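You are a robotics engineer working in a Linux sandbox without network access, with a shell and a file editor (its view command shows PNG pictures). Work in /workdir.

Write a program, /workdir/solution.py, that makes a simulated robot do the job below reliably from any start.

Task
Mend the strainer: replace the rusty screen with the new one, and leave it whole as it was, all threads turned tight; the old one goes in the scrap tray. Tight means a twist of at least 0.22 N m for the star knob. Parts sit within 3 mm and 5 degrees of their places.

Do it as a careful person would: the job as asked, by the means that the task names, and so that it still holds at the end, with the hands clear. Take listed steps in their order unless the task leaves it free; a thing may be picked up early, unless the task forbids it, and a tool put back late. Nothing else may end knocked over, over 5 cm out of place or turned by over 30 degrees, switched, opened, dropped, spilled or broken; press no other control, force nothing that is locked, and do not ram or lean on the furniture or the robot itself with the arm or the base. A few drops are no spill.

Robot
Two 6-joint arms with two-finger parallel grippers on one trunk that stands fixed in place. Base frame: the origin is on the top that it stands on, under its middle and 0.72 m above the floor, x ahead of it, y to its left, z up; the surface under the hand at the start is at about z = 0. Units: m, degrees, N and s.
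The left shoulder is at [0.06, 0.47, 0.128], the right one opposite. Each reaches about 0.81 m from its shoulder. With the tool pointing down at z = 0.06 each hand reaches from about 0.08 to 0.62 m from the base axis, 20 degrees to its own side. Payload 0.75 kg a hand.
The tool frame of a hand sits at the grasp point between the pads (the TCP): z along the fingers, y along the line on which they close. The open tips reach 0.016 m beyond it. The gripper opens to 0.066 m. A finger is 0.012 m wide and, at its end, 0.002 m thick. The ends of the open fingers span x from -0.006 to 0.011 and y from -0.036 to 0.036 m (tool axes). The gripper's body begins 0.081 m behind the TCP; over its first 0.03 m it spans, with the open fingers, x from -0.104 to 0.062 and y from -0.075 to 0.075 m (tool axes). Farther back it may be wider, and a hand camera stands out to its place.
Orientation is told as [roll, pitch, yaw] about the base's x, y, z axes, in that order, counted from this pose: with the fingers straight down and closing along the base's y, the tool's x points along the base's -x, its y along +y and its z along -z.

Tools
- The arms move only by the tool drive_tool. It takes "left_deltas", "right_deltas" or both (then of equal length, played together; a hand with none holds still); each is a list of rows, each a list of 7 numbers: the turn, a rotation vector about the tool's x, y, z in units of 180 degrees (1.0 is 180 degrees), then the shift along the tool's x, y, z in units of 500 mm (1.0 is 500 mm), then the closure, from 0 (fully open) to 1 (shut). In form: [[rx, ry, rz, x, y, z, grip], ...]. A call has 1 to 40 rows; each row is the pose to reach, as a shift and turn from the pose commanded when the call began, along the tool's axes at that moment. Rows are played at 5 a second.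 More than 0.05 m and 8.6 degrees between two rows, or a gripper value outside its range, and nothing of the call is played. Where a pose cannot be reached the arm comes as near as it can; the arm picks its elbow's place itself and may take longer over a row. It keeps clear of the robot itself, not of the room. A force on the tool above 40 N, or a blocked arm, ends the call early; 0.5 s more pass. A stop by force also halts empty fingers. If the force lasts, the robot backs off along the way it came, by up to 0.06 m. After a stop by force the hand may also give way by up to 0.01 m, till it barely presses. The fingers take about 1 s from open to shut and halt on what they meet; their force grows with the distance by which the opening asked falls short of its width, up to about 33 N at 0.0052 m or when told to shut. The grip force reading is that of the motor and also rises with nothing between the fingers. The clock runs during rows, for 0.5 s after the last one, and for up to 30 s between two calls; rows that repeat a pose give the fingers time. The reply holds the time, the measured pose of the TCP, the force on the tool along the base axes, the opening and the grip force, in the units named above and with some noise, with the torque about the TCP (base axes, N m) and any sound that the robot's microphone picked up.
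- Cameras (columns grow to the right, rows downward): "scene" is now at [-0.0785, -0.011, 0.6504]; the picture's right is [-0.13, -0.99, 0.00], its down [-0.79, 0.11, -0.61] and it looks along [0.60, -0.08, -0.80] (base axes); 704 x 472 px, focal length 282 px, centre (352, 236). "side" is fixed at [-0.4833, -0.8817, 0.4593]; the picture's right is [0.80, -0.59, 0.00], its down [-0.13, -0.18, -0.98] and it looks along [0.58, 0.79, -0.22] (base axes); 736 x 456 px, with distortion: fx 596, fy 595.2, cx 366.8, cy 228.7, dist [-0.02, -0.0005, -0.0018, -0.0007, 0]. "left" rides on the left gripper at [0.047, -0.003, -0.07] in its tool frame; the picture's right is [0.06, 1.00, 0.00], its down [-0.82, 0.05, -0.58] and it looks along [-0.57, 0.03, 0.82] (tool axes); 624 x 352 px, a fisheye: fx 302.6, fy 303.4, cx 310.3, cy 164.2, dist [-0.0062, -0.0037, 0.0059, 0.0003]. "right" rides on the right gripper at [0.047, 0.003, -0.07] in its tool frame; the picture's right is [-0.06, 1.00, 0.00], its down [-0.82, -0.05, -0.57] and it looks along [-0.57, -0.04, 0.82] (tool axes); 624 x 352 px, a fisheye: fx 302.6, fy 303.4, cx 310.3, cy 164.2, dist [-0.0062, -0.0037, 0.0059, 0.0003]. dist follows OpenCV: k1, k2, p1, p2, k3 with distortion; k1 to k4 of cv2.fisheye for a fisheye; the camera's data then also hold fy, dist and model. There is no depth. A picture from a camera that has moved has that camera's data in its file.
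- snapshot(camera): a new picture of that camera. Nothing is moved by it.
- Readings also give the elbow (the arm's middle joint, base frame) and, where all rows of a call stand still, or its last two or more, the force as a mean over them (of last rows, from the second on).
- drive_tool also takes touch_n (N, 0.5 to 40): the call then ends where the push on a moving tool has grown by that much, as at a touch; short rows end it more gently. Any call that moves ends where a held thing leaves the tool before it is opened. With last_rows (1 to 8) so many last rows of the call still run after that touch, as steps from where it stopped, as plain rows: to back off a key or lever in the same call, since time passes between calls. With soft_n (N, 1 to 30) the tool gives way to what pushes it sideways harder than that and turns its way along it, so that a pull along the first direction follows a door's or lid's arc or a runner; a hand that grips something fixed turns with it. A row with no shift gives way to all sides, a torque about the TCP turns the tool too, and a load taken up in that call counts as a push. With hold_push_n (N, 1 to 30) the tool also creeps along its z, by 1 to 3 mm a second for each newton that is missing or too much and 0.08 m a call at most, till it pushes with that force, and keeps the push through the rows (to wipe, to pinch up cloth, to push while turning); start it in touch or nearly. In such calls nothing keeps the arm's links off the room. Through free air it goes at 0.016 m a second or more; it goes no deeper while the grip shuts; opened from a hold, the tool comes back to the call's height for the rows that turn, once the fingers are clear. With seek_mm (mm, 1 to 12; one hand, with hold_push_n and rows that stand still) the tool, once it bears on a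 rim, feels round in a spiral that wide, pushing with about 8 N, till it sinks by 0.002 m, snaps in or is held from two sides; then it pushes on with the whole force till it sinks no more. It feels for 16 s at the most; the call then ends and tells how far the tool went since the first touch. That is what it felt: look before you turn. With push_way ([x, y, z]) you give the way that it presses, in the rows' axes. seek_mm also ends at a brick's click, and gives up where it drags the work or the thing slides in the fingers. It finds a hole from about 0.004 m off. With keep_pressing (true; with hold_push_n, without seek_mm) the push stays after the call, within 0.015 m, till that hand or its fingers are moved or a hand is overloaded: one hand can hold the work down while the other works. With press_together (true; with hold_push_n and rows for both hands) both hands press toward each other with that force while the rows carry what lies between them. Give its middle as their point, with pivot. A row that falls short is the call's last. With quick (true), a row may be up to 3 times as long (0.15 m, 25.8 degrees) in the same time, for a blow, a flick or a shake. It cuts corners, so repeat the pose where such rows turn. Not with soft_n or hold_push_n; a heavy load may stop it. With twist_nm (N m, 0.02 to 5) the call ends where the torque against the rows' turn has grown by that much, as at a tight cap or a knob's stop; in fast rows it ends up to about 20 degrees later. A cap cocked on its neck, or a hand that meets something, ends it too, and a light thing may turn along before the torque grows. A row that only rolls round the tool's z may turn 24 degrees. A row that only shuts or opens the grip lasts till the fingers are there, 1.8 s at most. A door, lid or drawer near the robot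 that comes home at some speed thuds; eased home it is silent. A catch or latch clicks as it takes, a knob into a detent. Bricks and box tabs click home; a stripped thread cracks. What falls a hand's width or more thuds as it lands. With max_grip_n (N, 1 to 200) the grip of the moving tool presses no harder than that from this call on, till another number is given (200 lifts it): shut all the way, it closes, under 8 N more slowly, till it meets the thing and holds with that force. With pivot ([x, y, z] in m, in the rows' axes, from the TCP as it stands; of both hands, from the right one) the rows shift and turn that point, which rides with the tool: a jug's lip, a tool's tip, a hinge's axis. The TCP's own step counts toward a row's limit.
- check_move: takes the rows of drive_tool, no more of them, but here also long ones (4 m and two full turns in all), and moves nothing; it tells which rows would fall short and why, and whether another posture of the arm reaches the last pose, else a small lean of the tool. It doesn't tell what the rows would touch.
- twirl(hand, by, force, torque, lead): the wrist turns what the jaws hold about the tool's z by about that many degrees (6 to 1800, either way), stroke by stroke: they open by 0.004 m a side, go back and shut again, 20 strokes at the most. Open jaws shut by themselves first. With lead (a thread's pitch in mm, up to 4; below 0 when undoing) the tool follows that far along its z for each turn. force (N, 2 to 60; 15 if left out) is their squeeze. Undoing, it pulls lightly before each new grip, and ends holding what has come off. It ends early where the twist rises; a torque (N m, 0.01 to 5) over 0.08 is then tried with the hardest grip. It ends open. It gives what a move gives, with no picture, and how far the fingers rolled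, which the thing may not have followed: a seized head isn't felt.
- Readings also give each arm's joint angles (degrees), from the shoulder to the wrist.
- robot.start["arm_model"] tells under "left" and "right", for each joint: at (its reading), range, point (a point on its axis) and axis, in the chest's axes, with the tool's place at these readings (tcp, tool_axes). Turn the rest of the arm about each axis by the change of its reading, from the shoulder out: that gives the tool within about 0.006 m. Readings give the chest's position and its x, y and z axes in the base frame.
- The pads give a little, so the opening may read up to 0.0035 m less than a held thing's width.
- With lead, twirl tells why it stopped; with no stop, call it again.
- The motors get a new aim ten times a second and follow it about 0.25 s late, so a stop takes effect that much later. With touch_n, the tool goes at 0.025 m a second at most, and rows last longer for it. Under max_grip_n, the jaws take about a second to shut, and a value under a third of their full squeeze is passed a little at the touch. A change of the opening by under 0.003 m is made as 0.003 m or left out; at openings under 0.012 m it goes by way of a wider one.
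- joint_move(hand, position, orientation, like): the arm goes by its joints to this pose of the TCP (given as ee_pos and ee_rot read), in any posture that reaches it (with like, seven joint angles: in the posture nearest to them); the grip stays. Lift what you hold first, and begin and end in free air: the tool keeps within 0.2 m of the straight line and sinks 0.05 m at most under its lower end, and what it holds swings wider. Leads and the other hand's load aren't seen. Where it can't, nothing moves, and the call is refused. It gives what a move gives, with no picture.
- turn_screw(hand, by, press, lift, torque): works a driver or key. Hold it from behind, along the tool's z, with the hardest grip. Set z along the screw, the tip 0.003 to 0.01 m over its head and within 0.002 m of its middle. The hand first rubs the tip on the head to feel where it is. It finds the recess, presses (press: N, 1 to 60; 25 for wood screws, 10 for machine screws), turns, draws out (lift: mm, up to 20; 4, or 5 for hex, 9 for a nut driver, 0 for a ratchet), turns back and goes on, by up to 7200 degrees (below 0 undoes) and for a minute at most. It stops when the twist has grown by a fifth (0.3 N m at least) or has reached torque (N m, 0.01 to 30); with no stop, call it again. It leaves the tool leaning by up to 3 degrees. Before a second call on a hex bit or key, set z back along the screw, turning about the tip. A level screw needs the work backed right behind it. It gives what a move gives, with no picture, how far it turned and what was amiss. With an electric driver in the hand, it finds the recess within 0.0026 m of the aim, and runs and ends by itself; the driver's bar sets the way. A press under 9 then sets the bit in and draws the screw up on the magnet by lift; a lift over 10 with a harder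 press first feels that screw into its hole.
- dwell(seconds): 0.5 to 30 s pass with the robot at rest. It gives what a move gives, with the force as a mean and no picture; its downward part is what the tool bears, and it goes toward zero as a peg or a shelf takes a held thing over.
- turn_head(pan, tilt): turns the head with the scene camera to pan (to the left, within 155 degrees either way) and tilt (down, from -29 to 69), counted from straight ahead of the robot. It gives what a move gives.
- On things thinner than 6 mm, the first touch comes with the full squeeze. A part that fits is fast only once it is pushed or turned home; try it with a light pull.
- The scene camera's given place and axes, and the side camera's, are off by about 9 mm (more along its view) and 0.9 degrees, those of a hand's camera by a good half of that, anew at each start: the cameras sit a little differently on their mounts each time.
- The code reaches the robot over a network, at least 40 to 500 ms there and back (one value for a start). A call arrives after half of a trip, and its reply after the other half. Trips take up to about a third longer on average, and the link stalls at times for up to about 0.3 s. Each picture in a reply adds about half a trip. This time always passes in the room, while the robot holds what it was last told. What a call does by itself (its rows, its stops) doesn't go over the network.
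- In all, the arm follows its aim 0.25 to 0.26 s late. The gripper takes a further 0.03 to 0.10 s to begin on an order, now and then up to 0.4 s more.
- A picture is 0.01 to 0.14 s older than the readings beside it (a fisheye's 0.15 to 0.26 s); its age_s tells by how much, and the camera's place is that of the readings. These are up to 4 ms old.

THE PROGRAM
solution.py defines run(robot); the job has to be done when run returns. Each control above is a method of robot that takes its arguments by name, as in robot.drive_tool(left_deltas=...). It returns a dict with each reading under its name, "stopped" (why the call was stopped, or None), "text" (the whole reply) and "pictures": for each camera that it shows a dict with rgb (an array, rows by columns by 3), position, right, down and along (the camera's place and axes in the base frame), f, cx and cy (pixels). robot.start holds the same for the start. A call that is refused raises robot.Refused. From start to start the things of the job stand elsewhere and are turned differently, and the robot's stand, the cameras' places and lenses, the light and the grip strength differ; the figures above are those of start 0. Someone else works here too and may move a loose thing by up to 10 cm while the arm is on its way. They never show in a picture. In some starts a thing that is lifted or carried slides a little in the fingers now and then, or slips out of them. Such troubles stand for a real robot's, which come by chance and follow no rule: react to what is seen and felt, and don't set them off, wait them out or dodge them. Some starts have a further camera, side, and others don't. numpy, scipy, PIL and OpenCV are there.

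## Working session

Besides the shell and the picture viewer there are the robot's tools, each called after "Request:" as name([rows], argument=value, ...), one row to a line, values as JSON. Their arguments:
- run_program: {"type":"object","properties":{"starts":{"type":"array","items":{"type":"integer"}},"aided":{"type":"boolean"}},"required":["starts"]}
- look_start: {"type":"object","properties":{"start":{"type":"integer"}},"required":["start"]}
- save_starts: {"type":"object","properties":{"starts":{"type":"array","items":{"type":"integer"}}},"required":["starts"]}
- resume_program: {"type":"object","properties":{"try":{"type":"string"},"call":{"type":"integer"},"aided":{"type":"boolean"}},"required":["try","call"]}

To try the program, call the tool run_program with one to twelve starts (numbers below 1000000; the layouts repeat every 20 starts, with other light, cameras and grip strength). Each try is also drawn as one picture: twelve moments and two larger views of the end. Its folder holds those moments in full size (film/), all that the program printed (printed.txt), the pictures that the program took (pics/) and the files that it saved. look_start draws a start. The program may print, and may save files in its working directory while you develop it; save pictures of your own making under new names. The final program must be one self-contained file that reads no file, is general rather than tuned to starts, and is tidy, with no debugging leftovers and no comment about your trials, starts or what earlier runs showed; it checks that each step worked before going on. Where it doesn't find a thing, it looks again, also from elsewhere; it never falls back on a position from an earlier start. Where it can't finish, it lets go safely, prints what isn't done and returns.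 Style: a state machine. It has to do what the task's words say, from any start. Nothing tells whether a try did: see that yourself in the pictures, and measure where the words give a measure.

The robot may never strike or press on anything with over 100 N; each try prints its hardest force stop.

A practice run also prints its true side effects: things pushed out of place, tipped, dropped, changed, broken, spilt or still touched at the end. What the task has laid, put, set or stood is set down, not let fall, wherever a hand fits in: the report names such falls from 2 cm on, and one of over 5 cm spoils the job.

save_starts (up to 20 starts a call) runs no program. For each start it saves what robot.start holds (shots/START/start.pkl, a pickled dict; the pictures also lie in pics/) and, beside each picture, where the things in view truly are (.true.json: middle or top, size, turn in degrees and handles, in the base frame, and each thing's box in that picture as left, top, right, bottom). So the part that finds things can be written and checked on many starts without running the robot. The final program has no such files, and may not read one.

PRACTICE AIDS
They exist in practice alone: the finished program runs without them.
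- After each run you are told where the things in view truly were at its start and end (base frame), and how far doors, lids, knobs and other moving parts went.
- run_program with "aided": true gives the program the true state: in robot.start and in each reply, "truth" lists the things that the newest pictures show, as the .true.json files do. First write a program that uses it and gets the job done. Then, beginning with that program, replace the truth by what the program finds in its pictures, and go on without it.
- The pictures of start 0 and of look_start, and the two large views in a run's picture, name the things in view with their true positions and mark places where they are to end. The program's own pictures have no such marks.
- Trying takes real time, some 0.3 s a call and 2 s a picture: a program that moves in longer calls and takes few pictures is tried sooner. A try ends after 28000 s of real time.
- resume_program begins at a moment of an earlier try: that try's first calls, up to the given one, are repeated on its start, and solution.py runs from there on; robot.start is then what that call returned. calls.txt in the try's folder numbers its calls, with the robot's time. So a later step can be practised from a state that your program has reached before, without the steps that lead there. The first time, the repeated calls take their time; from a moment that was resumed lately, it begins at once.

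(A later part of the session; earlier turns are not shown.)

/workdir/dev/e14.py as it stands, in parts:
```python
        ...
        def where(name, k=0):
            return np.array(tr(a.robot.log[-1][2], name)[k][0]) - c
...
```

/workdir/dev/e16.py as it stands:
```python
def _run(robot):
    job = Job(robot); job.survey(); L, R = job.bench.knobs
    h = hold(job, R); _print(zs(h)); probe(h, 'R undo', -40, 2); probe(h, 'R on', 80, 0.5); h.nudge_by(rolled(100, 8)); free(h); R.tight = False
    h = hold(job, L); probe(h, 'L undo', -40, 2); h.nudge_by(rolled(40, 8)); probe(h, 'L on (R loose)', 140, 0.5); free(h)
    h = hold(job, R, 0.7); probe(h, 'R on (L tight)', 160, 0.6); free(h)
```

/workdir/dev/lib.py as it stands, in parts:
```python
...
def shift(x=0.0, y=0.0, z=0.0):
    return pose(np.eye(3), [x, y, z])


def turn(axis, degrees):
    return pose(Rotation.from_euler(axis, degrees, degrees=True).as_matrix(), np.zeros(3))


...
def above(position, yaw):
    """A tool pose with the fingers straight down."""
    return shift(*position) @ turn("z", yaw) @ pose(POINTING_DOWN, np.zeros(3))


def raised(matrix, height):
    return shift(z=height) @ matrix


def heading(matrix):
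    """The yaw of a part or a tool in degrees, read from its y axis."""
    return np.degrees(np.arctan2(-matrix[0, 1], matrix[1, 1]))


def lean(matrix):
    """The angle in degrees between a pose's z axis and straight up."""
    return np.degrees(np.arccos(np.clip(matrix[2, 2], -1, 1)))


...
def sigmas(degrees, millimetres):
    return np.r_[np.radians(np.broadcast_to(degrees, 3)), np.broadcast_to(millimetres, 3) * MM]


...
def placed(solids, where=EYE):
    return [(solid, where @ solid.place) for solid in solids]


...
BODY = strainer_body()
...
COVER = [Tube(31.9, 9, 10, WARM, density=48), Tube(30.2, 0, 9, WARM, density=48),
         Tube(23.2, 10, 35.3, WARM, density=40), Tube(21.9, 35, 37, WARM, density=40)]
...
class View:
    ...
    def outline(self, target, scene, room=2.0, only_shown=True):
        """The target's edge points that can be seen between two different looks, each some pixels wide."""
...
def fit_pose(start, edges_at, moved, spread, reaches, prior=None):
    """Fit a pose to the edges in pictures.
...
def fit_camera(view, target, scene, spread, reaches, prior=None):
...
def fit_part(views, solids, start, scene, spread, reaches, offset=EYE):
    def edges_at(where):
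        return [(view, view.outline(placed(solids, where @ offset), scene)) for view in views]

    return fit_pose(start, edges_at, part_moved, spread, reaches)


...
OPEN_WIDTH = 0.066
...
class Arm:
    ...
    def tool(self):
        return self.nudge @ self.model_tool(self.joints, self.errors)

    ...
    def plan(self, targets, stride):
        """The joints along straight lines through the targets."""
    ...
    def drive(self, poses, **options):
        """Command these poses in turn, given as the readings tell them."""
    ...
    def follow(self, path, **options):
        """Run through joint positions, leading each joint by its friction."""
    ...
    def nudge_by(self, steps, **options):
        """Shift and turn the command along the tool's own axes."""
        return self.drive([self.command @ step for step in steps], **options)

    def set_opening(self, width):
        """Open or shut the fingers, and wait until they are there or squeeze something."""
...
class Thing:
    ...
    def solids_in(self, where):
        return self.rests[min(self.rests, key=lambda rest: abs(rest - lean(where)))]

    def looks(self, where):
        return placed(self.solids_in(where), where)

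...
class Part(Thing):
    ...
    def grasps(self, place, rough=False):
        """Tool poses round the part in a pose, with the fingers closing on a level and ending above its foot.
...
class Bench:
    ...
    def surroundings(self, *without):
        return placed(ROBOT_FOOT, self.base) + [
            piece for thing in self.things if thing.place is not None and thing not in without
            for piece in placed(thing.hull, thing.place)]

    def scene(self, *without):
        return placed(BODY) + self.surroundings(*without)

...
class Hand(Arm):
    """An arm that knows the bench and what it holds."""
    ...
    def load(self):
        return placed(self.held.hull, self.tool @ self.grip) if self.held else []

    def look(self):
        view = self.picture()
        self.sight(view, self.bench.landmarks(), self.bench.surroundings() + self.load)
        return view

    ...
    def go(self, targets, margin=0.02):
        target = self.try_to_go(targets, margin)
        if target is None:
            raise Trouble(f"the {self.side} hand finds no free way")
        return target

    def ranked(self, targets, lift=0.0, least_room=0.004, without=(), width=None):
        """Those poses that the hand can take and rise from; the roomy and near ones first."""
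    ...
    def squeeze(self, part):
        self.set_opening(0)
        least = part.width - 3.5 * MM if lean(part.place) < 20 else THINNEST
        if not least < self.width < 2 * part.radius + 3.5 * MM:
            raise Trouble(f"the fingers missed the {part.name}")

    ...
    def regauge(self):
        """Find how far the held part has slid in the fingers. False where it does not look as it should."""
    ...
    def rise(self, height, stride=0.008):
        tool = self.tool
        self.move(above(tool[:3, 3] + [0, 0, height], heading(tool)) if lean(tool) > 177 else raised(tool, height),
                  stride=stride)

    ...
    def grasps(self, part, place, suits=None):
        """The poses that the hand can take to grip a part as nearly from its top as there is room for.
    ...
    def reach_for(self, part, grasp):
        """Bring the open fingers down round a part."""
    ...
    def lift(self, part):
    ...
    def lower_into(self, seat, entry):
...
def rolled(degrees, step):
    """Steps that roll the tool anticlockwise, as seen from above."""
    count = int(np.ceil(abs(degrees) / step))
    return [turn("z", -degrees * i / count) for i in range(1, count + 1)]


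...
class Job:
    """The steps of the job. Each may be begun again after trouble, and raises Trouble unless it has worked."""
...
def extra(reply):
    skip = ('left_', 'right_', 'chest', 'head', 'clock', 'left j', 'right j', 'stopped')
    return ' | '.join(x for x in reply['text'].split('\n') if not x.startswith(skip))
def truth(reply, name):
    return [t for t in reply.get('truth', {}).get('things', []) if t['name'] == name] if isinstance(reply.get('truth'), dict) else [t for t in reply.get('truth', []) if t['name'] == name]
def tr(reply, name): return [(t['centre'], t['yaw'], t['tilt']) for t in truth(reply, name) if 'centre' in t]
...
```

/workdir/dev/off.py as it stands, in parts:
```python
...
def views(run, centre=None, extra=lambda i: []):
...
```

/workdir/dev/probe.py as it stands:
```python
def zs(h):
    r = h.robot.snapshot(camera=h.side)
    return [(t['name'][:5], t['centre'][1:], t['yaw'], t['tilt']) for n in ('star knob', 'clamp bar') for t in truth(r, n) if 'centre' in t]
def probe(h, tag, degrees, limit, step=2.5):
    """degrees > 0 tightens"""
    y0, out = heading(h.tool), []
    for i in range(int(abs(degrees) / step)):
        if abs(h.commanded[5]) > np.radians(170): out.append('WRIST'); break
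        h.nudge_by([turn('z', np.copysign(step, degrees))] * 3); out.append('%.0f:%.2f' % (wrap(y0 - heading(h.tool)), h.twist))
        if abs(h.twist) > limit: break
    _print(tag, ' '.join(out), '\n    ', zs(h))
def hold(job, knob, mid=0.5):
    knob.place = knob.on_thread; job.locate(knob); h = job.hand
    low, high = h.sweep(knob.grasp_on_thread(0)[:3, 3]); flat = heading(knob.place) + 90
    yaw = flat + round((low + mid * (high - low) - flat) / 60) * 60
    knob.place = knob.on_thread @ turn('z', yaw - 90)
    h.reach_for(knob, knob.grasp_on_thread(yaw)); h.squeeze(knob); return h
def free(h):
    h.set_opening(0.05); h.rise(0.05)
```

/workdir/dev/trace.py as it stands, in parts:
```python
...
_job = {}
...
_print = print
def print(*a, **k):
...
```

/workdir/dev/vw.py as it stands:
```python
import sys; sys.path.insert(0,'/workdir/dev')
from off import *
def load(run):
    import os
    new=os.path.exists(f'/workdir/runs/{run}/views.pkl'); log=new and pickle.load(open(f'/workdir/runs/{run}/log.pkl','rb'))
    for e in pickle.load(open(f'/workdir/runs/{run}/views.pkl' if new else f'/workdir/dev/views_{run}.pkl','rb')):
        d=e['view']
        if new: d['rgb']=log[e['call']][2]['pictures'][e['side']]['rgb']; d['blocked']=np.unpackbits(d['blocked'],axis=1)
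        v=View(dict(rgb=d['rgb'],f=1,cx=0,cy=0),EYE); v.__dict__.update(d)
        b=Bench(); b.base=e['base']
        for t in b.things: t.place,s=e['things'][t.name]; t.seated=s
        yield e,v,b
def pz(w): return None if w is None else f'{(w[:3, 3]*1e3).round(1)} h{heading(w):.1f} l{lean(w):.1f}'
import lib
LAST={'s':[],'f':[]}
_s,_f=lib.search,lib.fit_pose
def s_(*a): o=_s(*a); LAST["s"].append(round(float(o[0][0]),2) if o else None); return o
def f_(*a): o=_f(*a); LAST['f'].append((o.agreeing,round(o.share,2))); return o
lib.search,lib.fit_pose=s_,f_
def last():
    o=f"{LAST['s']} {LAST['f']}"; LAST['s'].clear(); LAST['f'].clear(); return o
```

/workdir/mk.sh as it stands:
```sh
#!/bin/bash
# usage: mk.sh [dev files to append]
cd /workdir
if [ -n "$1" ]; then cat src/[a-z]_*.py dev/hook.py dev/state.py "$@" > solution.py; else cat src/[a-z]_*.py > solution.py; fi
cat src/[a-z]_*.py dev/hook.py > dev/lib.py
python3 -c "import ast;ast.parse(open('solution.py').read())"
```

Request:
run_program(starts=[200], aided=true)

```text
start 200: the program ran to its end; ended at 329 s after 201 calls; force stops 0; side effects: none; picture: runs/043_start200/film.png
truly, at the start (base frame, m): new screen middle [0.294, 0.132, 0.034], turned -38.0 degrees; strainer cover middle [0.2, 0.1, 0.075], turned -90.0 degrees; clamp bar middle [0.2, 0.1, 0.1], turned -90.0 degrees; star knob middle [0.2, 0.156, 0.118], turned -90.0 degrees; star knob middle [0.2, 0.044, 0.118], turned -90.0 degrees; scrap tray top [0.29, -0.125, 0.004], turned -90.0 degrees; leaflet middle [0.475, 0.19, 0.133], turned -89.0 degrees; burner cap middle [0.16, -0.26, 0.009], turned -102.0 degrees
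truly, at the end (base frame, m): new screen middle [0.294, 0.132, 0.034], turned -38.0 degrees; strainer cover middle [0.2, 0.1, 0.075], turned -90.0 degrees; clamp bar middle [0.2, 0.1, 0.1], turned -90.0 degrees; star knob middle [0.2, 0.156, 0.118], turned -99.0 degrees; star knob middle [0.2, 0.044, 0.118], turned -103.0 degrees; scrap tray top [0.29, -0.125, 0.004], turned -90.0 degrees; scrap tray middle [0.29, -0.125, 0.015], turned -90.0 degrees; leaflet middle [0.475, 0.19, 0.133], turned -89.0 degrees; burner cap middle [0.16, -0.26, 0.009], turned -102.0 degrees
[('star ', [0.156, 0.118], -90.0, 0), ('star ', [0.044, 0.118], -90.0, 0), ('clamp', [0.1, 0.1], -90.0, 0)]
R undo -1:-0.26 -4:-0.18 -7:-0.12 -9:-0.13 -12:-0.12 -14:-0.10 -17:-0.11 -19:-0.11 -22:-0.11 -24:-0.07 -27:-0.10 -29:-0.11 -32:-0.04 -34:-0.11 -37:-0.03 -39:-0.07 
     [('star ', [0.156, 0.118], -90.0, 0), ('star ', [0.044, 0.119], -51.0, 0), ('clamp', [0.1, 0.1], -90.0, 0)]
R on 1:0.04 4:0.03 6:0.10 9:0.10 11:0.09 14:0.06 16:0.10 19:0.07 21:0.11 24:0.12 26:0.12 29:0.17 32:0.15 33:0.23 36:0.26 38:0.29 40:0.35 43:0.41 45:0.44 48:0.41 50:0.54 
     [('star ', [0.156, 0.118], -90.0, 0), ('star ', [0.044, 0.118], -100.0, 0), ('clamp', [0.1, 0.1], -90.0, 0)]
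L undo -2:-0.07 -4:-0.12 -7:-0.08 -9:-0.08 -12:-0.10 -14:-0.12 -17:-0.05 -20:-0.03 -22:-0.07 -25:-0.06 -27:-0.02 -30:-0.04 -32:-0.05 -34:-0.02 -37:-0.04 -39:-0.08 
     [('star ', [0.156, 0.119], -49.0, 0), ('star ', [0.044, 0.119], -3.0, 0), ('clamp', [0.1, 0.1], -90.0, 0)]
L on (R loose) 2:0.07 5:0.05 7:0.07 9:0.06 12:0.05 14:0.03 16:0.08 20:0.03 22:0.07 24:0.03 27:0.06 30:0.03 32:0.05 35:0.05 37:0.05 39:0.05 42:0.04 44:0.05 47:0.02 50:0.07 52:0.02 54:0.06 57:0.07 59:0.01 62:0.05 64:0.02 67:0.10 69:0.10 72:0.07 74:0.10 76:0.20 79:0.18 81:0.21 84:0.24 85:0.32 88:0.38 90:0.45 92:0.54 
     [('star ', [0.156, 0.118], -98.0, 0), ('star ', [0.044, 0.119], -3.0, 0), ('clamp', [0.1, 0.1], -90.0, 0)]
R on (L tight) 2:0.07 5:0.07 7:0.05 10:0.05 12:0.03 15:0.09 17:0.06 20:0.05 22:0.08 25:0.05 27:0.07 30:0.09 32:0.06 35:0.06 37:0.07 40:0.07 42:0.02 45:0.06 47:0.05 50:0.05 52:0.03 55:0.01 57:0.05 60:0.10 62:0.07 65:0.15 67:0.10 70:0.08 72:0.12 75:0.14 77:0.17 79:0.16 82:0.17 84:0.25 86:0.32 89:0.33 91:0.38 93:0.47 96:0.48 97:0.58 100:0.66 
     [('star ', [0.156, 0.118], -99.0, 0), ('star ', [0.044, 0.118], -103.0, 0), ('clamp', [0.1, 0.1], -90.0, 0)]
calls 202 clock 328.6 real 535 cpu 24
```

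```bash
cd /workdir
cat > dev/e17.py <<'EOF'
REPLAY = ('042_start200', 459)
class Jump(BaseException): pass
_tg = Hand.tighten
def _tighten(s, t):
    o = _tg(s, t)
    if s.robot.live: raise Jump()
    return o
Hand.tighten = _tighten
_whole = _run
def _run(robot):
    try: _whole(robot)
    except Jump: pass
    job = _job['job']; L, R = job.bench.knobs; h = job.hand; R.place, R.turns = R.seat, 2160
    _print(zs(h)); probe(h, 'R more', 20, 0.7); free(h)
    h = hold(job, L); probe(h, 'L undo', -60, 2); h.nudge_by(rolled(60, 8)); _print(zs(h)); free(h)
    h = hold(job, R, 0.7); probe(h, 'R on (L loose)', 120, 0.5); free(h)
    h = hold(job, L, 0.8); probe(h, 'L on (R tight)', 160, 0.9); free(h)
EOF
./mk.sh dev/trace.py dev/probe.py dev/e17.py
```

```text
(no output)
```

Request:
resume_program(try="042_start200", call=459, aided=true)

```text
start 200: the program ran to its end; ended at 1285 s after 99 calls; force stops 1, the hardest at 40 N; side effects: none; picture: runs/044_start200/film.png
truly, at the start (base frame, m): new screen middle [0.294, 0.132, 0.034], turned -38.0 degrees; strainer cover middle [0.2, 0.1, 0.075], turned -90.0 degrees; clamp bar middle [0.2, 0.1, 0.1], turned -90.0 degrees; star knob middle [0.2, 0.156, 0.118], turned -90.0 degrees; star knob middle [0.2, 0.044, 0.118], turned -90.0 degrees; scrap tray top [0.29, -0.125, 0.004], turned -90.0 degrees; leaflet middle [0.475, 0.19, 0.133], turned -89.0 degrees; burner cap middle [0.16, -0.26, 0.009], turned -102.0 degrees
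truly, at the end (base frame, m): new screen middle [0.201, 0.099, 0.05], turned -38.0 degrees; strainer cover middle [0.201, 0.1, 0.075], turned -89.0 degrees; clamp bar middle [0.2, 0.099, 0.1], turned -91.0 degrees; star knob middle [0.2, 0.156, 0.118], turned 33.0 degrees; star knob middle [0.2, 0.044, 0.119], turned 53.0 degrees; rusty screen middle [0.29, -0.123, 0.038], turned -109.0 degrees; scrap tray top [0.29, -0.125, 0.004], turned -90.0 degrees; leaflet middle [0.475, 0.19, 0.133], turned -89.0 degrees; burner cap middle [0.16, -0.26, 0.009], turned -102.0 degrees; scrap tray middle [0.29, -0.125, 0.015], turned -90.0 degrees
[('star ', [0.156, 0.118], 27.0, 0), ('star ', [0.044, 0.119], 69.0, 0), ('clamp', [0.099, 0.1], -91.0, 0)]
R more 2:0.50 5:0.55 7:0.53 WRIST 
     [('star ', [0.156, 0.118], 27.0, 0), ('star ', [0.044, 0.119], 63.0, 0), ('clamp', [0.099, 0.1], -91.0, 0)]
L undo -1:-0.39 -3:-0.53 -5:-0.64 -6:-0.76 -9:-0.73 -12:-0.72 -14:-0.73 -17:-0.69 -19:-0.64 -22:-0.66 -24:-0.74 -27:-0.69 -29:-0.65 -33:-0.39 -35:-0.57 -38:-0.44 -41:-0.21 -44:-0.12 -46:-0.15 -48:-0.26 -51:-0.29 -53:-0.32 -55:-0.41 -57:-0.58 
     [('star ', [0.156, 0.118], 37.0, 0), ('star ', [0.044, 0.119], 63.0, 0), ('clamp', [0.099, 0.1], -91.0, 0)]
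[('star ', [0.156, 0.118], 38.0, 0), ('star ', [0.044, 0.119], 63.0, 0), ('clamp', [0.099, 0.1], -91.0, 0)]
R on (L loose) 1:0.44 3:0.47 5:0.45 8:0.50 10:0.51 
     [('star ', [0.156, 0.118], 38.0, 0), ('star ', [0.044, 0.119], 53.0, 0), ('clamp', [0.099, 0.1], -91.0, 0)]
L on (R tight) 1:0.41 2:0.60 4:0.82 7:0.80 9:0.87 11:0.90 14:0.85 16:0.98 
     [('star ', [0.156, 0.118], 33.0, 0), ('star ', [0.044, 0.119], 53.0, 0), ('clamp', [0.099, 0.1], -91.0, 0)]
calls 559 clock 1285.3 real 276 cpu 74
```

```bash
cd /workdir
python3 - <<'EOF'
import pickle,glob
for run in ['027_start101','027_start113','027_start126']:
    log=pickle.load(open(f'runs/{run}/log.pkl','rb')); last={}
    print('==',run)
    for i,e in enumerate(log):
        for t in e[2].get('truth',[]):
            if t['name'] in ('clamp bar','strainer cover','new screen','rusty screen') and 'centre' in t and t['centre'][2]>.045 and t['centre'][2]<.103:
                k=(tuple(t['centre']),t['yaw'],t['tilt'],tuple(t['foot_top_z']),tuple(t['size']))
                if last.get(t['name'])!=k: print(i,t['name'],k)
                last[t['name']]=k
    import collections
    print(collections.Counter(x for e in log for x in e[2].get('text','').split('\n') if 'sound' in x or 'heard' in x or 'click' in x))
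EOF
grep -h "in seat" runs/027_start101/trace.txt
```

```text
== 027_start101
0 strainer cover ((0.2, 0.0, 0.075), -90.0, 0, (0.056, 0.093), (0.064, 0.064, 0.037))
0 clamp bar ((0.2, 0.0, 0.1), -90.0, 0, (0.093, 0.107), (0.144, 0.025, 0.014))
204 rusty screen ((0.2, 0.0, 0.05), -90.0, 0, (0.016, 0.083), (0.035, 0.035, 0.067))
218 rusty screen ((0.289, -0.224, 0.087), -120.0, 1, (0.053, 0.121), (0.035, 0.035, 0.067))
219 rusty screen ((0.287, -0.225, 0.082), -120.0, 1, (0.048, 0.116), (0.035, 0.035, 0.067))
248 new screen ((0.062, 0.194, 0.056), -41.0, 0, (0.022, 0.089), (0.035, 0.035, 0.067))
251 new screen ((0.199, -0.001, 0.093), -26.0, 0, (0.06, 0.127), (0.035, 0.035, 0.067))
252 new screen ((0.199, 0.0, 0.093), -27.0, 0, (0.059, 0.126), (0.035, 0.035, 0.067))
253 new screen ((0.201, 0.001, 0.093), -27.0, 0, (0.06, 0.127), (0.035, 0.035, 0.067))
254 new screen ((0.2, 0.0, 0.094), -26.0, 0, (0.061, 0.128), (0.035, 0.035, 0.067))
255 new screen ((0.2, -0.001, 0.094), -26.0, 0, (0.06, 0.127), (0.035, 0.035, 0.067))
256 new screen ((0.2, -0.001, 0.095), -27.0, 0, (0.061, 0.128), (0.035, 0.035, 0.067))
257 new screen ((0.201, 0.0, 0.093), -26.0, 0, (0.06, 0.127), (0.035, 0.035, 0.067))
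258 new screen ((0.199, 0.0, 0.095), -26.0, 0, (0.061, 0.128), (0.035, 0.035, 0.067))
259 new screen ((0.2, 0.0, 0.094), -27.0, 0, (0.061, 0.128), (0.035, 0.035, 0.067))
260 new screen ((0.201, 0.0, 0.083), -26.0, 0, (0.049, 0.117), (0.035, 0.035, 0.067))
261 new screen ((0.2, 0.0, 0.05), -26.0, 0, (0.016, 0.083), (0.035, 0.035, 0.067))
290 strainer cover ((0.2, 0.0, 0.096), -89.0, 0, (0.077, 0.115), (0.064, 0.064, 0.037))
291 strainer cover ((0.201, -0.001, 0.093), -89.0, 0, (0.075, 0.112), (0.064, 0.064, 0.037))
292 strainer cover ((0.2, 0.0, 0.077), -88.0, 4, (0.056, 0.097), (0.064, 0.064, 0.037))
293 strainer cover ((0.2, 0.001, 0.075), -88.0, 0, (0.056, 0.093), (0.064, 0.064, 0.037))
317 clamp bar ((0.201, -0.001, 0.1), -90.0, 0, (0.093, 0.107), (0.144, 0.025, 0.014))
384 clamp bar ((0.2, -0.001, 0.1), -90.0, 0, (0.093, 0.107), (0.144, 0.025, 0.014))
450 clamp bar ((0.2, -0.001, 0.1), -91.0, 0, (0.093, 0.107), (0.144, 0.025, 0.014))
Counter()
== 027_start113
0 strainer cover ((0.15, 0.05, 0.075), -90.0, 0, (0.056, 0.093), (0.064, 0.064, 0.037))
0 clamp bar ((0.15, 0.05, 0.1), -90.0, 0, (0.093, 0.107), (0.144, 0.025, 0.014))
187 clamp bar ((0.151, 0.05, 0.1), -90.0, 0, (0.093, 0.107), (0.144, 0.025, 0.014))
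202 strainer cover ((0.151, 0.05, 0.075), -90.0, 0, (0.056, 0.093), (0.064, 0.064, 0.037))
206 rusty screen ((0.15, 0.05, 0.05), -90.0, 0, (0.016, 0.083), (0.035, 0.035, 0.067))
226 rusty screen ((0.149, 0.05, 0.05), -90.0, 0, (0.016, 0.083), (0.035, 0.035, 0.067))
228 rusty screen ((0.24, -0.172, 0.089), -105.0, 1, (0.055, 0.123), (0.035, 0.035, 0.067))
229 rusty screen ((0.239, -0.172, 0.086), -105.0, 1, (0.052, 0.12), (0.035, 0.035, 0.067))
230 rusty screen ((0.238, -0.174, 0.083), -105.0, 1, (0.05, 0.117), (0.035, 0.035, 0.067))
260 new screen ((0.121, 0.211, 0.056), -5.0, 0, (0.022, 0.089), (0.035, 0.035, 0.067))
263 new screen ((0.15, 0.049, 0.091), -5.0, 1, (0.057, 0.125), (0.035, 0.035, 0.067))
264 new screen ((0.151, 0.049, 0.094), -5.0, 1, (0.06, 0.127), (0.035, 0.035, 0.067))
265 new screen ((0.15, 0.05, 0.093), -4.0, 1, (0.059, 0.127), (0.035, 0.035, 0.067))
266 new screen ((0.15, 0.049, 0.081), -5.0, 1, (0.047, 0.115), (0.035, 0.035, 0.067))
267 new screen ((0.15, 0.049, 0.05), -5.0, 0, (0.016, 0.083), (0.035, 0.035, 0.067))
301 strainer cover ((0.152, 0.051, 0.094), -90.0, 0, (0.076, 0.113), (0.064, 0.064, 0.037))
302 new screen ((0.15, 0.05, 0.05), -4.0, 0, (0.016, 0.083), (0.035, 0.035, 0.067))
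302 strainer cover ((0.151, 0.051, 0.075), -90.0, 0, (0.056, 0.093), (0.064, 0.064, 0.037))
479 clamp bar ((0.15, 0.05, 0.1), -90.0, 0, (0.093, 0.107), (0.144, 0.025, 0.014))
482 clamp bar ((0.15, 0.05, 0.1), -91.0, 0, (0.093, 0.107), (0.144, 0.025, 0.014))
Counter()
== 027_start126
0 strainer cover ((0.1, 0.05, 0.075), -90.0, 0, (0.056, 0.093), (0.064, 0.064, 0.037))
0 clamp bar ((0.1, 0.05, 0.1), -90.0, 0, (0.093, 0.107), (0.144, 0.025, 0.014))
244 rusty screen ((0.1, 0.05, 0.05), -90.0, 0, (0.016, 0.083), (0.035, 0.035, 0.067))
266 rusty screen ((0.19, -0.175, 0.087), -105.0, 1, (0.053, 0.121), (0.035, 0.035, 0.067))
267 rusty screen ((0.188, -0.174, 0.085), -105.0, 1, (0.051, 0.119), (0.035, 0.035, 0.067))
268 rusty screen ((0.19, -0.176, 0.084), -105.0, 0, (0.05, 0.117), (0.035, 0.035, 0.067))
320 new screen ((0.198, 0.116, 0.054), 9.0, 0, (0.02, 0.087), (0.035, 0.035, 0.067))
323 new screen ((0.102, 0.05, 0.092), -21.0, 1, (0.058, 0.126), (0.035, 0.035, 0.067))
324 new screen ((0.099, 0.052, 0.092), -21.0, 1, (0.058, 0.125), (0.035, 0.035, 0.067))
325 new screen ((0.101, 0.051, 0.094), -21.0, 0, (0.06, 0.128), (0.035, 0.035, 0.067))
326 new screen ((0.101, 0.051, 0.093), -21.0, 1, (0.059, 0.127), (0.035, 0.035, 0.067))
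327 new screen ((0.101, 0.05, 0.095), -21.0, 0, (0.062, 0.129), (0.035, 0.035, 0.067))
328 new screen ((0.1, 0.05, 0.094), -21.0, 0, (0.06, 0.127), (0.035, 0.035, 0.067))
329 new screen ((0.101, 0.052, 0.092), -21.0, 1, (0.058, 0.125), (0.035, 0.035, 0.067))
330 new screen ((0.101, 0.051, 0.095), -21.0, 0, (0.061, 0.128), (0.035, 0.035, 0.067))
331 new screen ((0.101, 0.051, 0.094), -21.0, 1, (0.06, 0.127), (0.035, 0.035, 0.067))
332 new screen ((0.1, 0.051, 0.082), -21.0, 1, (0.048, 0.116), (0.035, 0.035, 0.067))
333 new screen ((0.1, 0.051, 0.05), -21.0, 0, (0.016, 0.083), (0.035, 0.035, 0.067))
362 strainer cover ((0.1, 0.05, 0.095), -88.0, 0, (0.076, 0.113), (0.064, 0.064, 0.037))
363 strainer cover ((0.1, 0.051, 0.075), -88.0, 0, (0.056, 0.093), (0.064, 0.064, 0.037))
410 clamp bar ((0.1, 0.049, 0.101), -90.0, 0, (0.093, 0.108), (0.144, 0.025, 0.014))
411 clamp bar ((0.1, 0.049, 0.1), -90.0, 0, (0.093, 0.107), (0.144, 0.025, 0.014))
583 clamp bar ((0.099, 0.049, 0.1), -90.0, 0, (0.093, 0.107), (0.144, 0.025, 0.014))
585 clamp bar ((0.099, 0.049, 0.1), -91.0, 0, (0.093, 0.107), (0.144, 0.025, 0.014))
Counter()
261 t668 in seat [ 0.3 -0.2 -0.1] F [0.7, -0.6, 3.3] [[0, 0, 50, -26.0, 0]]
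292 t759 in seat [-0.3  0.2  1.1] F [1.3, -3.7, 13.0] [[0, 0, 77, -88.0, 4]]
317 t818 in seat [ 0.4 -0.3  0.1] F [0.9, -2.1, 7.8] [[1, -1, 100, -90.0, 0]]
351 t902 in seat [ 0.4  0.1 -0.9] F [-0.5, 2.5, 6.8] [[0, 56, 126, 89.0, 0], [241, -240, 12, 89.0, 0]]
415 t1080 in seat [ 0.3 -0.1 -0.8] F [0.4, 2.3, 4.1] [[0, 56, 118, 74.0, 0], [0, -56, 127, 59.0, 1]]
```

```bash
cd /workdir; cat > dev/e18.py <<'EOF'
# variants of partial rebuilds, chosen by the layout
VARIANT = {294: 1, 61: 2, 237: 3, 143: 4, 176: 1, 130: 2, 81: 3, 114: 4}
_steps_of = steps_of
_V = {}
def steps_of(job):
    v = _V['v'] = VARIANT[round(truth(job.robot.start, 'new screen')[0]['centre'][0] * 1000)]; _print('variant', v)
    skip = {1: ('bar', 'cover', 'screen'), 2: ('cover', 'screen'), 3: ('screen',), 4: ()}[v]
    return [s for s in _steps_of(job) if not any(k in s[0] for k in skip)]
_ins = Hand.insert
def _insert(s, seat):
    _ins(s, seat)
    if _V['v'] == 4:
        c, z0, out = s.command, s.tool[2, 3], []
        for _ in range(9):
            ok = s.nudge_by([shift(z=0.003)] * 2); out.append('%.1f:%.0f' % ((s.tool[2, 3] - z0) * 1e3, s.force[2]))
            if not ok or s.force[2] > 30: break
        _print('push', s.held.name, out, extra(s.reply)[:100]); s.drive([c]); s.regauge()
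Hand.insert = _insert
_tg = Hand.tighten
def _tighten(s, t):
    n = len(s.robot.log); o = _tg(s, t)
    _print('tighten', o, [e[2][s.side + '_torque'][2] for e in s.robot.log[n:]]); return o
Hand.tighten = _tighten
EOF
./mk.sh dev/trace.py dev/e18.py
```

```text
(no output)
```

Request:
run_program(starts=[200,201,202,203,204,205,207,209], aided=true)

```text
start 200: the program ran to its end; ended at 699 s after 290 calls; force stops 0; side effects: none; picture: runs/045_start200/film.png
truly, at the start (base frame, m): new screen middle [0.294, 0.132, 0.034], turned -38.0 degrees; strainer cover middle [0.2, 0.1, 0.075], turned -90.0 degrees; clamp bar middle [0.2, 0.1, 0.1], turned -90.0 degrees; star knob middle [0.2, 0.156, 0.118], turned -90.0 degrees; star knob middle [0.2, 0.044, 0.118], turned -90.0 degrees; scrap tray top [0.29, -0.125, 0.004], turned -90.0 degrees; leaflet middle [0.475, 0.19, 0.133], turned -89.0 degrees; burner cap middle [0.16, -0.26, 0.009], turned -102.0 degrees
truly, at the end (base frame, m): new screen middle [0.294, 0.132, 0.034], turned -38.0 degrees; strainer cover middle [0.2, 0.1, 0.075], turned -90.0 degrees; clamp bar middle [0.2, 0.1, 0.1], turned -90.0 degrees; star knob middle [0.2, 0.156, 0.118], turned -49.0 degrees; star knob middle [0.2, 0.044, 0.118], turned 139.0 degrees; scrap tray top [0.29, -0.125, 0.004], turned -90.0 degrees; burner cap middle [0.16, -0.26, 0.009], turned -102.0 degrees; scrap tray middle [0.29, -0.125, 0.015], turned -90.0 degrees; leaflet middle [0.475, 0.19, 0.133], turned -89.0 degrees
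variant 1
tighten True [0.19, 0.29, 0.34, 0.39, 0.46, 0.51, 0.56]
tighten True [0.23, 0.23, 0.3, 0.35, 0.48, 0.51]
calls 291 clock 698.6 real 603 cpu 39

start 201: the program ran to its end; ended at 841 s after 350 calls; force stops 0; side effects: none; picture: runs/045_start201/film.png
truly, at the start (base frame, m): new screen middle [0.061, 0.196, 0.034], turned -41.0 degrees; strainer cover middle [0.2, 0.0, 0.075], turned -90.0 degrees; clamp bar middle [0.2, 0.0, 0.1], turned -90.0 degrees; star knob middle [0.2, 0.056, 0.118], turned -90.0 degrees; star knob middle [0.2, -0.056, 0.118], turned -90.0 degrees; scrap tray top [0.29, -0.225, 0.004], turned -90.0 degrees; leaflet middle [0.412, 0.128, 0.133], turned -73.0 degrees; scrap tray middle [0.29, -0.225, 0.015], turned -90.0 degrees; burner cap middle [0.16, -0.36, 0.009], turned -102.0 degrees
truly, at the end (base frame, m): new screen middle [0.061, 0.196, 0.034], turned -41.0 degrees; strainer cover middle [0.2, 0.0, 0.075], turned -90.0 degrees; clamp bar middle [0.2, -0.001, 0.1], turned -90.0 degrees; star knob middle [0.2, 0.056, 0.118], turned 14.0 degrees; star knob middle [0.2, -0.056, 0.118], turned -139.0 degrees; scrap tray top [0.29, -0.225, 0.004], turned -90.0 degrees; burner cap middle [0.16, -0.36, 0.009], turned -102.0 degrees; scrap tray middle [0.29, -0.225, 0.015], turned -90.0 degrees; leaflet middle [0.412, 0.128, 0.133], turned -73.0 degrees
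variant 2
tighten True [0.19, 0.34, 0.4, 0.42, 0.49, 0.52]
tighten True [0.27, 0.34, 0.37, 0.39, 0.46, 0.58]
calls 351 clock 840.9 real 705 cpu 44

start 202: the program ran to its end; ended at 1031 s after 502 calls; force stops 0; side effects: none; picture: runs/045_start202/film.png
truly, at the start (base frame, m): new screen middle [0.237, 0.174, 0.034], turned 94.0 degrees; strainer cover middle [0.1, 0.1, 0.075], turned -90.0 degrees; clamp bar middle [0.1, 0.1, 0.1], turned -90.0 degrees; star knob middle [0.1, 0.156, 0.118], turned -90.0 degrees; star knob middle [0.1, 0.044, 0.118], turned -90.0 degrees; scrap tray top [0.19, -0.125, 0.004], turned -90.0 degrees; leaflet middle [0.415, 0.122, 0.133], turned -78.0 degrees; burner cap middle [0.06, -0.26, 0.009], turned -102.0 degrees
truly, at the end (base frame, m): new screen middle [0.237, 0.174, 0.034], turned 94.0 degrees; strainer cover middle [0.1, 0.1, 0.075], turned -89.0 degrees; clamp bar middle [0.1, 0.099, 0.1], turned -91.0 degrees; star knob middle [0.1, 0.156, 0.118], turned -109.0 degrees; star knob middle [0.1, 0.044, 0.119], turned -48.0 degrees; scrap tray top [0.19, -0.125, 0.004], turned -90.0 degrees; burner cap middle [0.06, -0.26, 0.009], turned -102.0 degrees; scrap tray middle [0.19, -0.125, 0.015], turned -90.0 degrees; leaflet middle [0.415, 0.122, 0.133], turned -78.0 degrees
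variant 3
316 trouble: the left star knob is not where it was
tighten True [0.23, 0.21, 0.28, 0.33, 0.32, 0.45, 0.54]
tighten True [0.16, 0.12, 0.15, 0.13, 0.14, 0.18, 0.21, 0.32, 0.33, 0.37, 0.36, 0.4, 0.43, 0.45, 0.48, 0.47, 0.49, 0.5]
calls 503 clock 1030.7 real 858 cpu 65

start 203: the program ran to its end; ended at 1258 s after 535 calls; force stops 0; side effects: none; picture: runs/045_start203/film.png
truly, at the start (base frame, m): new screen middle [0.143, 0.006, 0.034], turned 136.0 degrees; strainer cover middle [0.2, 0.1, 0.075], turned -90.0 degrees; clamp bar middle [0.2, 0.1, 0.1], turned -90.0 degrees; star knob middle [0.2, 0.156, 0.118], turned -90.0 degrees; star knob middle [0.2, 0.044, 0.118], turned -90.0 degrees; scrap tray top [0.29, -0.125, 0.004], turned -90.0 degrees; leaflet middle [0.454, 0.208, 0.133], turned -102.0 degrees; scrap tray middle [0.29, -0.125, 0.015], turned -90.0 degrees; burner cap middle [0.16, -0.26, 0.009], turned -102.0 degrees
truly, at the end (base frame, m): new screen middle [0.199, 0.099, 0.05], turned 156.0 degrees; strainer cover middle [0.2, 0.101, 0.075], turned -86.0 degrees; clamp bar middle [0.2, 0.101, 0.1], turned -91.0 degrees; star knob middle [0.2, 0.156, 0.118], turned 29.0 degrees; star knob middle [0.2, 0.044, 0.119], turned 23.0 degrees; rusty screen middle [0.29, -0.124, 0.038], turned -120.0 degrees; scrap tray top [0.29, -0.125, 0.004], turned -90.0 degrees; burner cap middle [0.16, -0.26, 0.009], turned -102.0 degrees; leaflet middle [0.454, 0.208, 0.133], turned -102.0 degrees; scrap tray middle [0.29, -0.125, 0.015], turned -90.0 degrees
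variant 4
push new screen ['0.0:18', '-1.3:19', '-2.9:18', '-4.2:19', '-5.7:20', '-7.2:20', '-10.3:21', '-11.8:28', '-11.8:36'] 
push cover ['-0.2:17', '-1.5:20', '-2.4:20', '-3.5:21', '-5.3:22', '-7.1:25', '-8.0:27', '-9.8:31'] 
push clamp bar ['-0.1:13', '-0.1:18', '-0.1:22', '-0.2:22', '-0.9:25', '-2.6:27', '-2.7:33'] 
tighten True [0.16, 0.26, 0.32, 0.35, 0.4, 0.56, 0.46]
436 trouble: the right star knob is not where it was
tighten True [0.12, 0.16, 0.24, 0.19, 0.2, 0.2, 0.24, 0.36, 0.39, 0.42, 0.4, 0.4, 0.45, 0.5, 0.45, 0.51, 0.5]
calls 536 clock 1258.2 real 1048 cpu 80

start 204: the program ran to its end; ended at 709 s after 315 calls; force stops 0; side effects: none; picture: runs/045_start204/film.png
truly, at the start (base frame, m): new screen middle [0.176, 0.016, 0.034], turned -131.0 degrees; strainer cover middle [0.1, 0.1, 0.075], turned -90.0 degrees; clamp bar middle [0.1, 0.1, 0.1], turned -90.0 degrees; star knob middle [0.1, 0.156, 0.118], turned -90.0 degrees; star knob middle [0.1, 0.044, 0.118], turned -90.0 degrees; scrap tray top [0.19, -0.125, 0.004], turned -90.0 degrees; leaflet middle [0.381, 0.197, 0.133], turned -94.0 degrees; burner cap middle [0.06, -0.26, 0.009], turned -102.0 degrees
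truly, at the end (base frame, m): new screen middle [0.176, 0.016, 0.034], turned -131.0 degrees; strainer cover middle [0.1, 0.1, 0.075], turned -90.0 degrees; clamp bar middle [0.1, 0.1, 0.1], turned -90.0 degrees; star knob middle [0.1, 0.156, 0.118], turned 7.0 degrees; star knob middle [0.1, 0.044, 0.118], turned -175.0 degrees; scrap tray top [0.19, -0.125, 0.004], turned -90.0 degrees; leaflet middle [0.381, 0.197, 0.133], turned -94.0 degrees; burner cap middle [0.06, -0.26, 0.009], turned -102.0 degrees; scrap tray middle [0.19, -0.125, 0.015], turned -90.0 degrees
variant 1
tighten True [0.24, 0.29, 0.36, 0.44, 0.54, 0.59]
tighten True [0.26, 0.37, 0.4, 0.47, 0.49, 0.56]
calls 316 clock 708.5 real 606 cpu 37

start 205: the program ran to its end; ended at 883 s after 386 calls; force stops 0; side effects: none; picture: runs/045_start205/film.png
truly, at the start (base frame, m): new screen middle [0.13, 0.221, 0.034], turned 79.0 degrees; strainer cover middle [0.15, 0.05, 0.075], turned -90.0 degrees; clamp bar middle [0.15, 0.05, 0.1], turned -90.0 degrees; star knob middle [0.15, 0.106, 0.118], turned -90.0 degrees; star knob middle [0.15, -0.006, 0.118], turned -90.0 degrees; scrap tray top [0.24, -0.175, 0.004], turned -90.0 degrees; leaflet middle [0.428, 0.103, 0.133], turned -93.0 degrees; burner cap middle [0.11, -0.31, 0.009], turned -102.0 degrees; scrap tray middle [0.24, -0.175, 0.015], turned -90.0 degrees
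truly, at the end (base frame, m): new screen middle [0.13, 0.221, 0.034], turned 79.0 degrees; strainer cover middle [0.15, 0.05, 0.075], turned -90.0 degrees; clamp bar middle [0.151, 0.049, 0.1], turned -90.0 degrees; star knob middle [0.15, 0.106, 0.118], turned 9.0 degrees; star knob middle [0.15, -0.006, 0.118], turned 45.0 degrees; scrap tray top [0.24, -0.175, 0.004], turned -90.0 degrees; burner cap middle [0.11, -0.31, 0.009], turned -102.0 degrees; scrap tray middle [0.24, -0.175, 0.015], turned -90.0 degrees; leaflet middle [0.428, 0.103, 0.133], turned -93.0 degrees
variant 2
tighten True [0.17, 0.32, 0.41, 0.5, 0.58]
tighten True [0.19, 0.28, 0.3, 0.35, 0.43, 0.46, 0.53]
calls 387 clock 883.0 real 727 cpu 43

start 207: the program ran to its end; ended at 1094 s after 420 calls; force stops 0; side effects: none; picture: runs/045_start207/film.png
truly, at the start (base frame, m): new screen middle [0.081, 0.118, 0.034], turned -120.0 degrees; strainer cover middle [0.2, 0.1, 0.075], turned -90.0 degrees; clamp bar middle [0.2, 0.1, 0.1], turned -90.0 degrees; star knob middle [0.2, 0.156, 0.118], turned -90.0 degrees; star knob middle [0.2, 0.044, 0.118], turned -90.0 degrees; scrap tray top [0.29, -0.125, 0.004], turned -90.0 degrees; leaflet middle [0.496, 0.088, 0.133], turned -84.0 degrees; burner cap middle [0.16, -0.26, 0.009], turned -102.0 degrees
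truly, at the end (base frame, m): new screen middle [0.081, 0.118, 0.034], turned -120.0 degrees; strainer cover middle [0.201, 0.1, 0.075], turned -91.0 degrees; clamp bar middle [0.2, 0.099, 0.1], turned -91.0 degrees; star knob middle [0.2, 0.156, 0.118], turned 23.0 degrees; star knob middle [0.2, 0.044, 0.119], turned -97.0 degrees; scrap tray top [0.29, -0.125, 0.004], turned -90.0 degrees; burner cap middle [0.16, -0.26, 0.009], turned -102.0 degrees; scrap tray middle [0.29, -0.125, 0.015], turned -90.0 degrees
variant 3
211 trouble: the clamp bar is not where it was
tighten True [0.16, 0.22, 0.22, 0.28, 0.36, 0.38, 0.42, 0.49, 0.5]
tighten True [0.18, 0.21, 0.23, 0.29, 0.24, 0.32, 0.34, 0.35, 0.42, 0.44, 0.46, 0.47, 0.48, 0.52]
calls 421 clock 1093.6 real 899 cpu 76

start 209: the program ran to its end; ended at 1070 s after 479 calls; force stops 0; side effects: none; picture: runs/045_start209/film.png
truly, at the start (base frame, m): new screen middle [0.114, 0.105, 0.034], turned -67.0 degrees; strainer cover middle [0.2, 0.1, 0.075], turned -90.0 degrees; clamp bar middle [0.2, 0.1, 0.1], turned -90.0 degrees; star knob middle [0.2, 0.156, 0.118], turned -90.0 degrees; star knob middle [0.2, 0.044, 0.118], turned -90.0 degrees; scrap tray top [0.29, -0.125, 0.004], turned -90.0 degrees; leaflet middle [0.506, 0.099, 0.133], turned -97.0 degrees; burner cap middle [0.16, -0.26, 0.009], turned -102.0 degrees
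truly, at the end (base frame, m): new screen middle [0.201, 0.1, 0.05], turned -57.0 degrees; strainer cover middle [0.201, 0.099, 0.075], turned -93.0 degrees; clamp bar middle [0.199, 0.101, 0.1], turned -90.0 degrees; star knob middle [0.2, 0.156, 0.118], turned 18.0 degrees; star knob middle [0.2, 0.044, 0.119], turned 79.0 degrees; rusty screen middle [0.291, -0.124, 0.038], turned -106.0 degrees; scrap tray top [0.29, -0.125, 0.004], turned -90.0 degrees; burner cap middle [0.16, -0.26, 0.009], turned -102.0 degrees; scrap tray middle [0.29, -0.125, 0.015], turned -90.0 degrees
variant 4
push new screen ['-0.1:19', '-0.6:21', '-1.6:23', '-3.1:22', '-4.2:23', '-5.8:24', '-8.5:23', '-10.5:31'] 
push cover ['-0.2:16', '-0.9:18', '-2.0:19', '-3.0:23', '-4.3:24', '-5.5:26', '-6.4:28', '-8.6:31'] 
push clamp bar ['-0.0:16', '-0.1:20', '-0.1:23', '-0.3:25', '-1.0:30', '-2.3:30', '-3.5:30'] 
tighten True [0.24, 0.24, 0.28, 0.36, 0.36, 0.4, 0.46, 0.55]
tighten True [0.18, 0.24, 0.29, 0.29, 0.3, 0.28, 0.35, 0.32, 0.35, 0.38, 0.47, 0.46, 0.48, 0.45, 0.51, 0.51]
calls 480 clock 1070.2 real 910 cpu 62
```

```bash
cd /workdir
cat > dev/t57.py <<'EOF'
from vw import *
import sys
for run in ['042_start%d'%s for s in (200,201,203,204,207,209,211)]+['045_start201','045_start205']:
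    G={0:[],1:[]}; phase=0
    for e,v,b in load(run):
        c=b.cover
        if not c.seated: phase=1; continue
        if run.startswith('045') and not b.bar.seated: phase=1
        if e['call']<20: continue
        if len(v.outline(c.looks(c.seat),b.scene(c))[0])>40 and norm(v.camera[:3,3]-[0,0,.09])<.22 and not e['held']:
            G[phase].append((v,b.scene(c)))
    out=[]
    for k in (0,1):
        c=b.cover
        f=fit_pose(c.seat,lambda w:[(v,v.outline(c.looks(w),s)) for v,s in G[k]],part_moved,sigmas([3,3,.01],3),(4,3,2,2,2))
        out.append('n%d %s tilt %s (%d %.2f)'%(len(G[k]),((f.where-c.seat)[:3,3]*1e3).round(2),np.degrees(f.where[:2,2]).round(2),f.agreeing,f.share))
    print(run,' -> '.join(out),flush=True)
EOF
timeout 550 python3 dev/t57.py
```

```text
042_start200 n2 [-0.26  0.37  1.07] tilt [0.01 1.33] (87 0.81) -> n1 [1.06 0.94 1.71] tilt [0.14 0.2 ] (54 1.00)
042_start201 n2 [-0.53  0.43  0.87] tilt [-0.08 -0.03] (105 0.91) -> n1 [ 0.29 -0.29  2.14] tilt [0.09 0.01] (43 1.00)
042_start203 n2 [-0.42  1.56  0.44] tilt [ 0.61 -2.93] (75 0.80) -> n1 [ 0.94 -1.62  2.36] tilt [ 0.05 -0.18] (57 0.93)
042_start204 n2 [-0.2   0.56  1.1 ] tilt [-0.15  1.02] (118 0.87) -> n1 [-0.06  0.01  2.2 ] tilt [0.08 1.47] (56 0.97)
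042_start207 n2 [-0.53  0.78  0.84] tilt [ 0.27 -0.3 ] (114 0.86) -> n1 [-0.08  0.68  1.99] tilt [0.3 1.5] (58 1.00)
042_start209 n2 [-0.26  0.54  0.62] tilt [-0.14  0.19] (99 0.81) -> n1 [-0.18  0.69  1.65] tilt [0.44 1.55] (45 1.00)
042_start211 n2 [0.32 1.07 0.28] tilt [-0.49 -2.01] (103 0.76) -> n1 [0.58 0.78 2.25] tilt [-0.2   0.81] (55 0.95)
045_start201 n2 [-0.49  0.05  0.72] tilt [0.11 0.6 ] (76 0.87) -> n0 [0. 0. 0.] tilt [0. 0.] (0 0.00)
045_start205 n1 [-0.36  0.88  1.43] tilt [0.45 0.57] (56 0.97) -> n1 [-0.36  1.05  2.62] tilt [0.05 1.44] (54 0.93)
```

```bash
cd /workdir; grep "##" runs/042_start200/trace.txt; cat > dev/e19.py <<'EOF'
REPLAY = ('042_start200', CALL)
class Jump(BaseException): pass
_rm = Job.remove
def _remove(s, p):
    _rm(s, p)
    raise Jump()
Job.remove = _remove
_whole = _run
POSES = []
def gauge(job, tag, part=None):
    h, b = job.hand, job.bench; c = part or b.cover; views = []
    h.set_opening(OPEN_WIDTH)
    if not POSES:
        for yaw in (0, 180, 50, 230, 130, 310):
            for tilt in (-28, -15):
                t = h.ranked([above((0, 0, .08), yaw) @ turn('y', tilt) @ shift(.045, 0, -.085)], least_room=.015)
                if t: POSES.append(t[0]); break
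        _print('poses', [(round(heading(t)), round(lean(t))) for t in POSES]); del POSES[4:]
    for t in POSES:
        h.go([t], .015); v = h.look()
        fit_camera(v, placed(BODY), b.surroundings(), sigmas(1, 3), (3, 2, 2)); views.append(v)
    f = fit_part(views, c.solids_in(c.seat), c.seat, b.scene(c), sigmas([3, 3, .01], 3), (4, 3, 2, 2, 2))
    _print(len(h.robot.log) - 1, tag, ((f.where - c.seat)[:3, 3] * 1e3).round(2), 'tilt', np.degrees(f.where[:2, 2]).round(2), f.agreeing, round(f.share, 2), tr(h.reply, 'strainer cover'))
    return f.where
def grip_cover(job):
    c = job.bench.cover; h = job.hand; c.place, c.seated = c.seat, True
    h.reach_for(c, h.grasps(c, c.seat)[0]); h.squeeze(c); return h, c
def drop(h, c):
    h.held = None; h.set_opening(c.opening); h.rise(.04); c.place, c.seated = c.seat, True
def _run(robot):
    try: _whole(robot)
    except Jump: pass
    experiment(_job['job'])
EOF
cat > dev/e20.py <<'EOF'
def experiment(job):
    gauge(job, 'untouched'); gauge(job, 'untouched')
    h, c = grip_cover(job); drop(h, c); gauge(job, 'gripped only')
    h, c = grip_cover(job); t = h.tool; h.rise(.003, .002); h.follow(h.plan([raised(t, -.002)], .002)); drop(h, c); gauge(job, 'lifted 3')
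    h, c = grip_cover(job); h.lift(c); h.lower_into(c.seat, c.entry); drop(h, c); gauge(job, 'lifted out')
EOF
c=$(grep "done: lift off the clamp bar" runs/042_start200/trace.txt | cut -d' ' -f1); sed -i "s/CALL/$c/" dev/e19.py; echo $c; ./mk.sh dev/trace.py dev/probe.py dev/e19.py dev/e20.py
```

```text
8 t5 ## done: look over the bench
83 t199 ## done: unscrew the right star knob
151 t352 ## done: unscrew the left star knob
171 t398 ## done: lift off the clamp bar
186 t431 ## done: lift off the cover
228 t537 ## done: scrap the rusty screen
255 t603 ## done: put in the new screen
279 t658 ## done: put on the cover
305 t717 ## done: put on the clamp bar
378 t898 ## done: screw on the left star knob
461 t1086 ## done: screw on the right star knob
462 t1095 ## done: take the hands away
171
```

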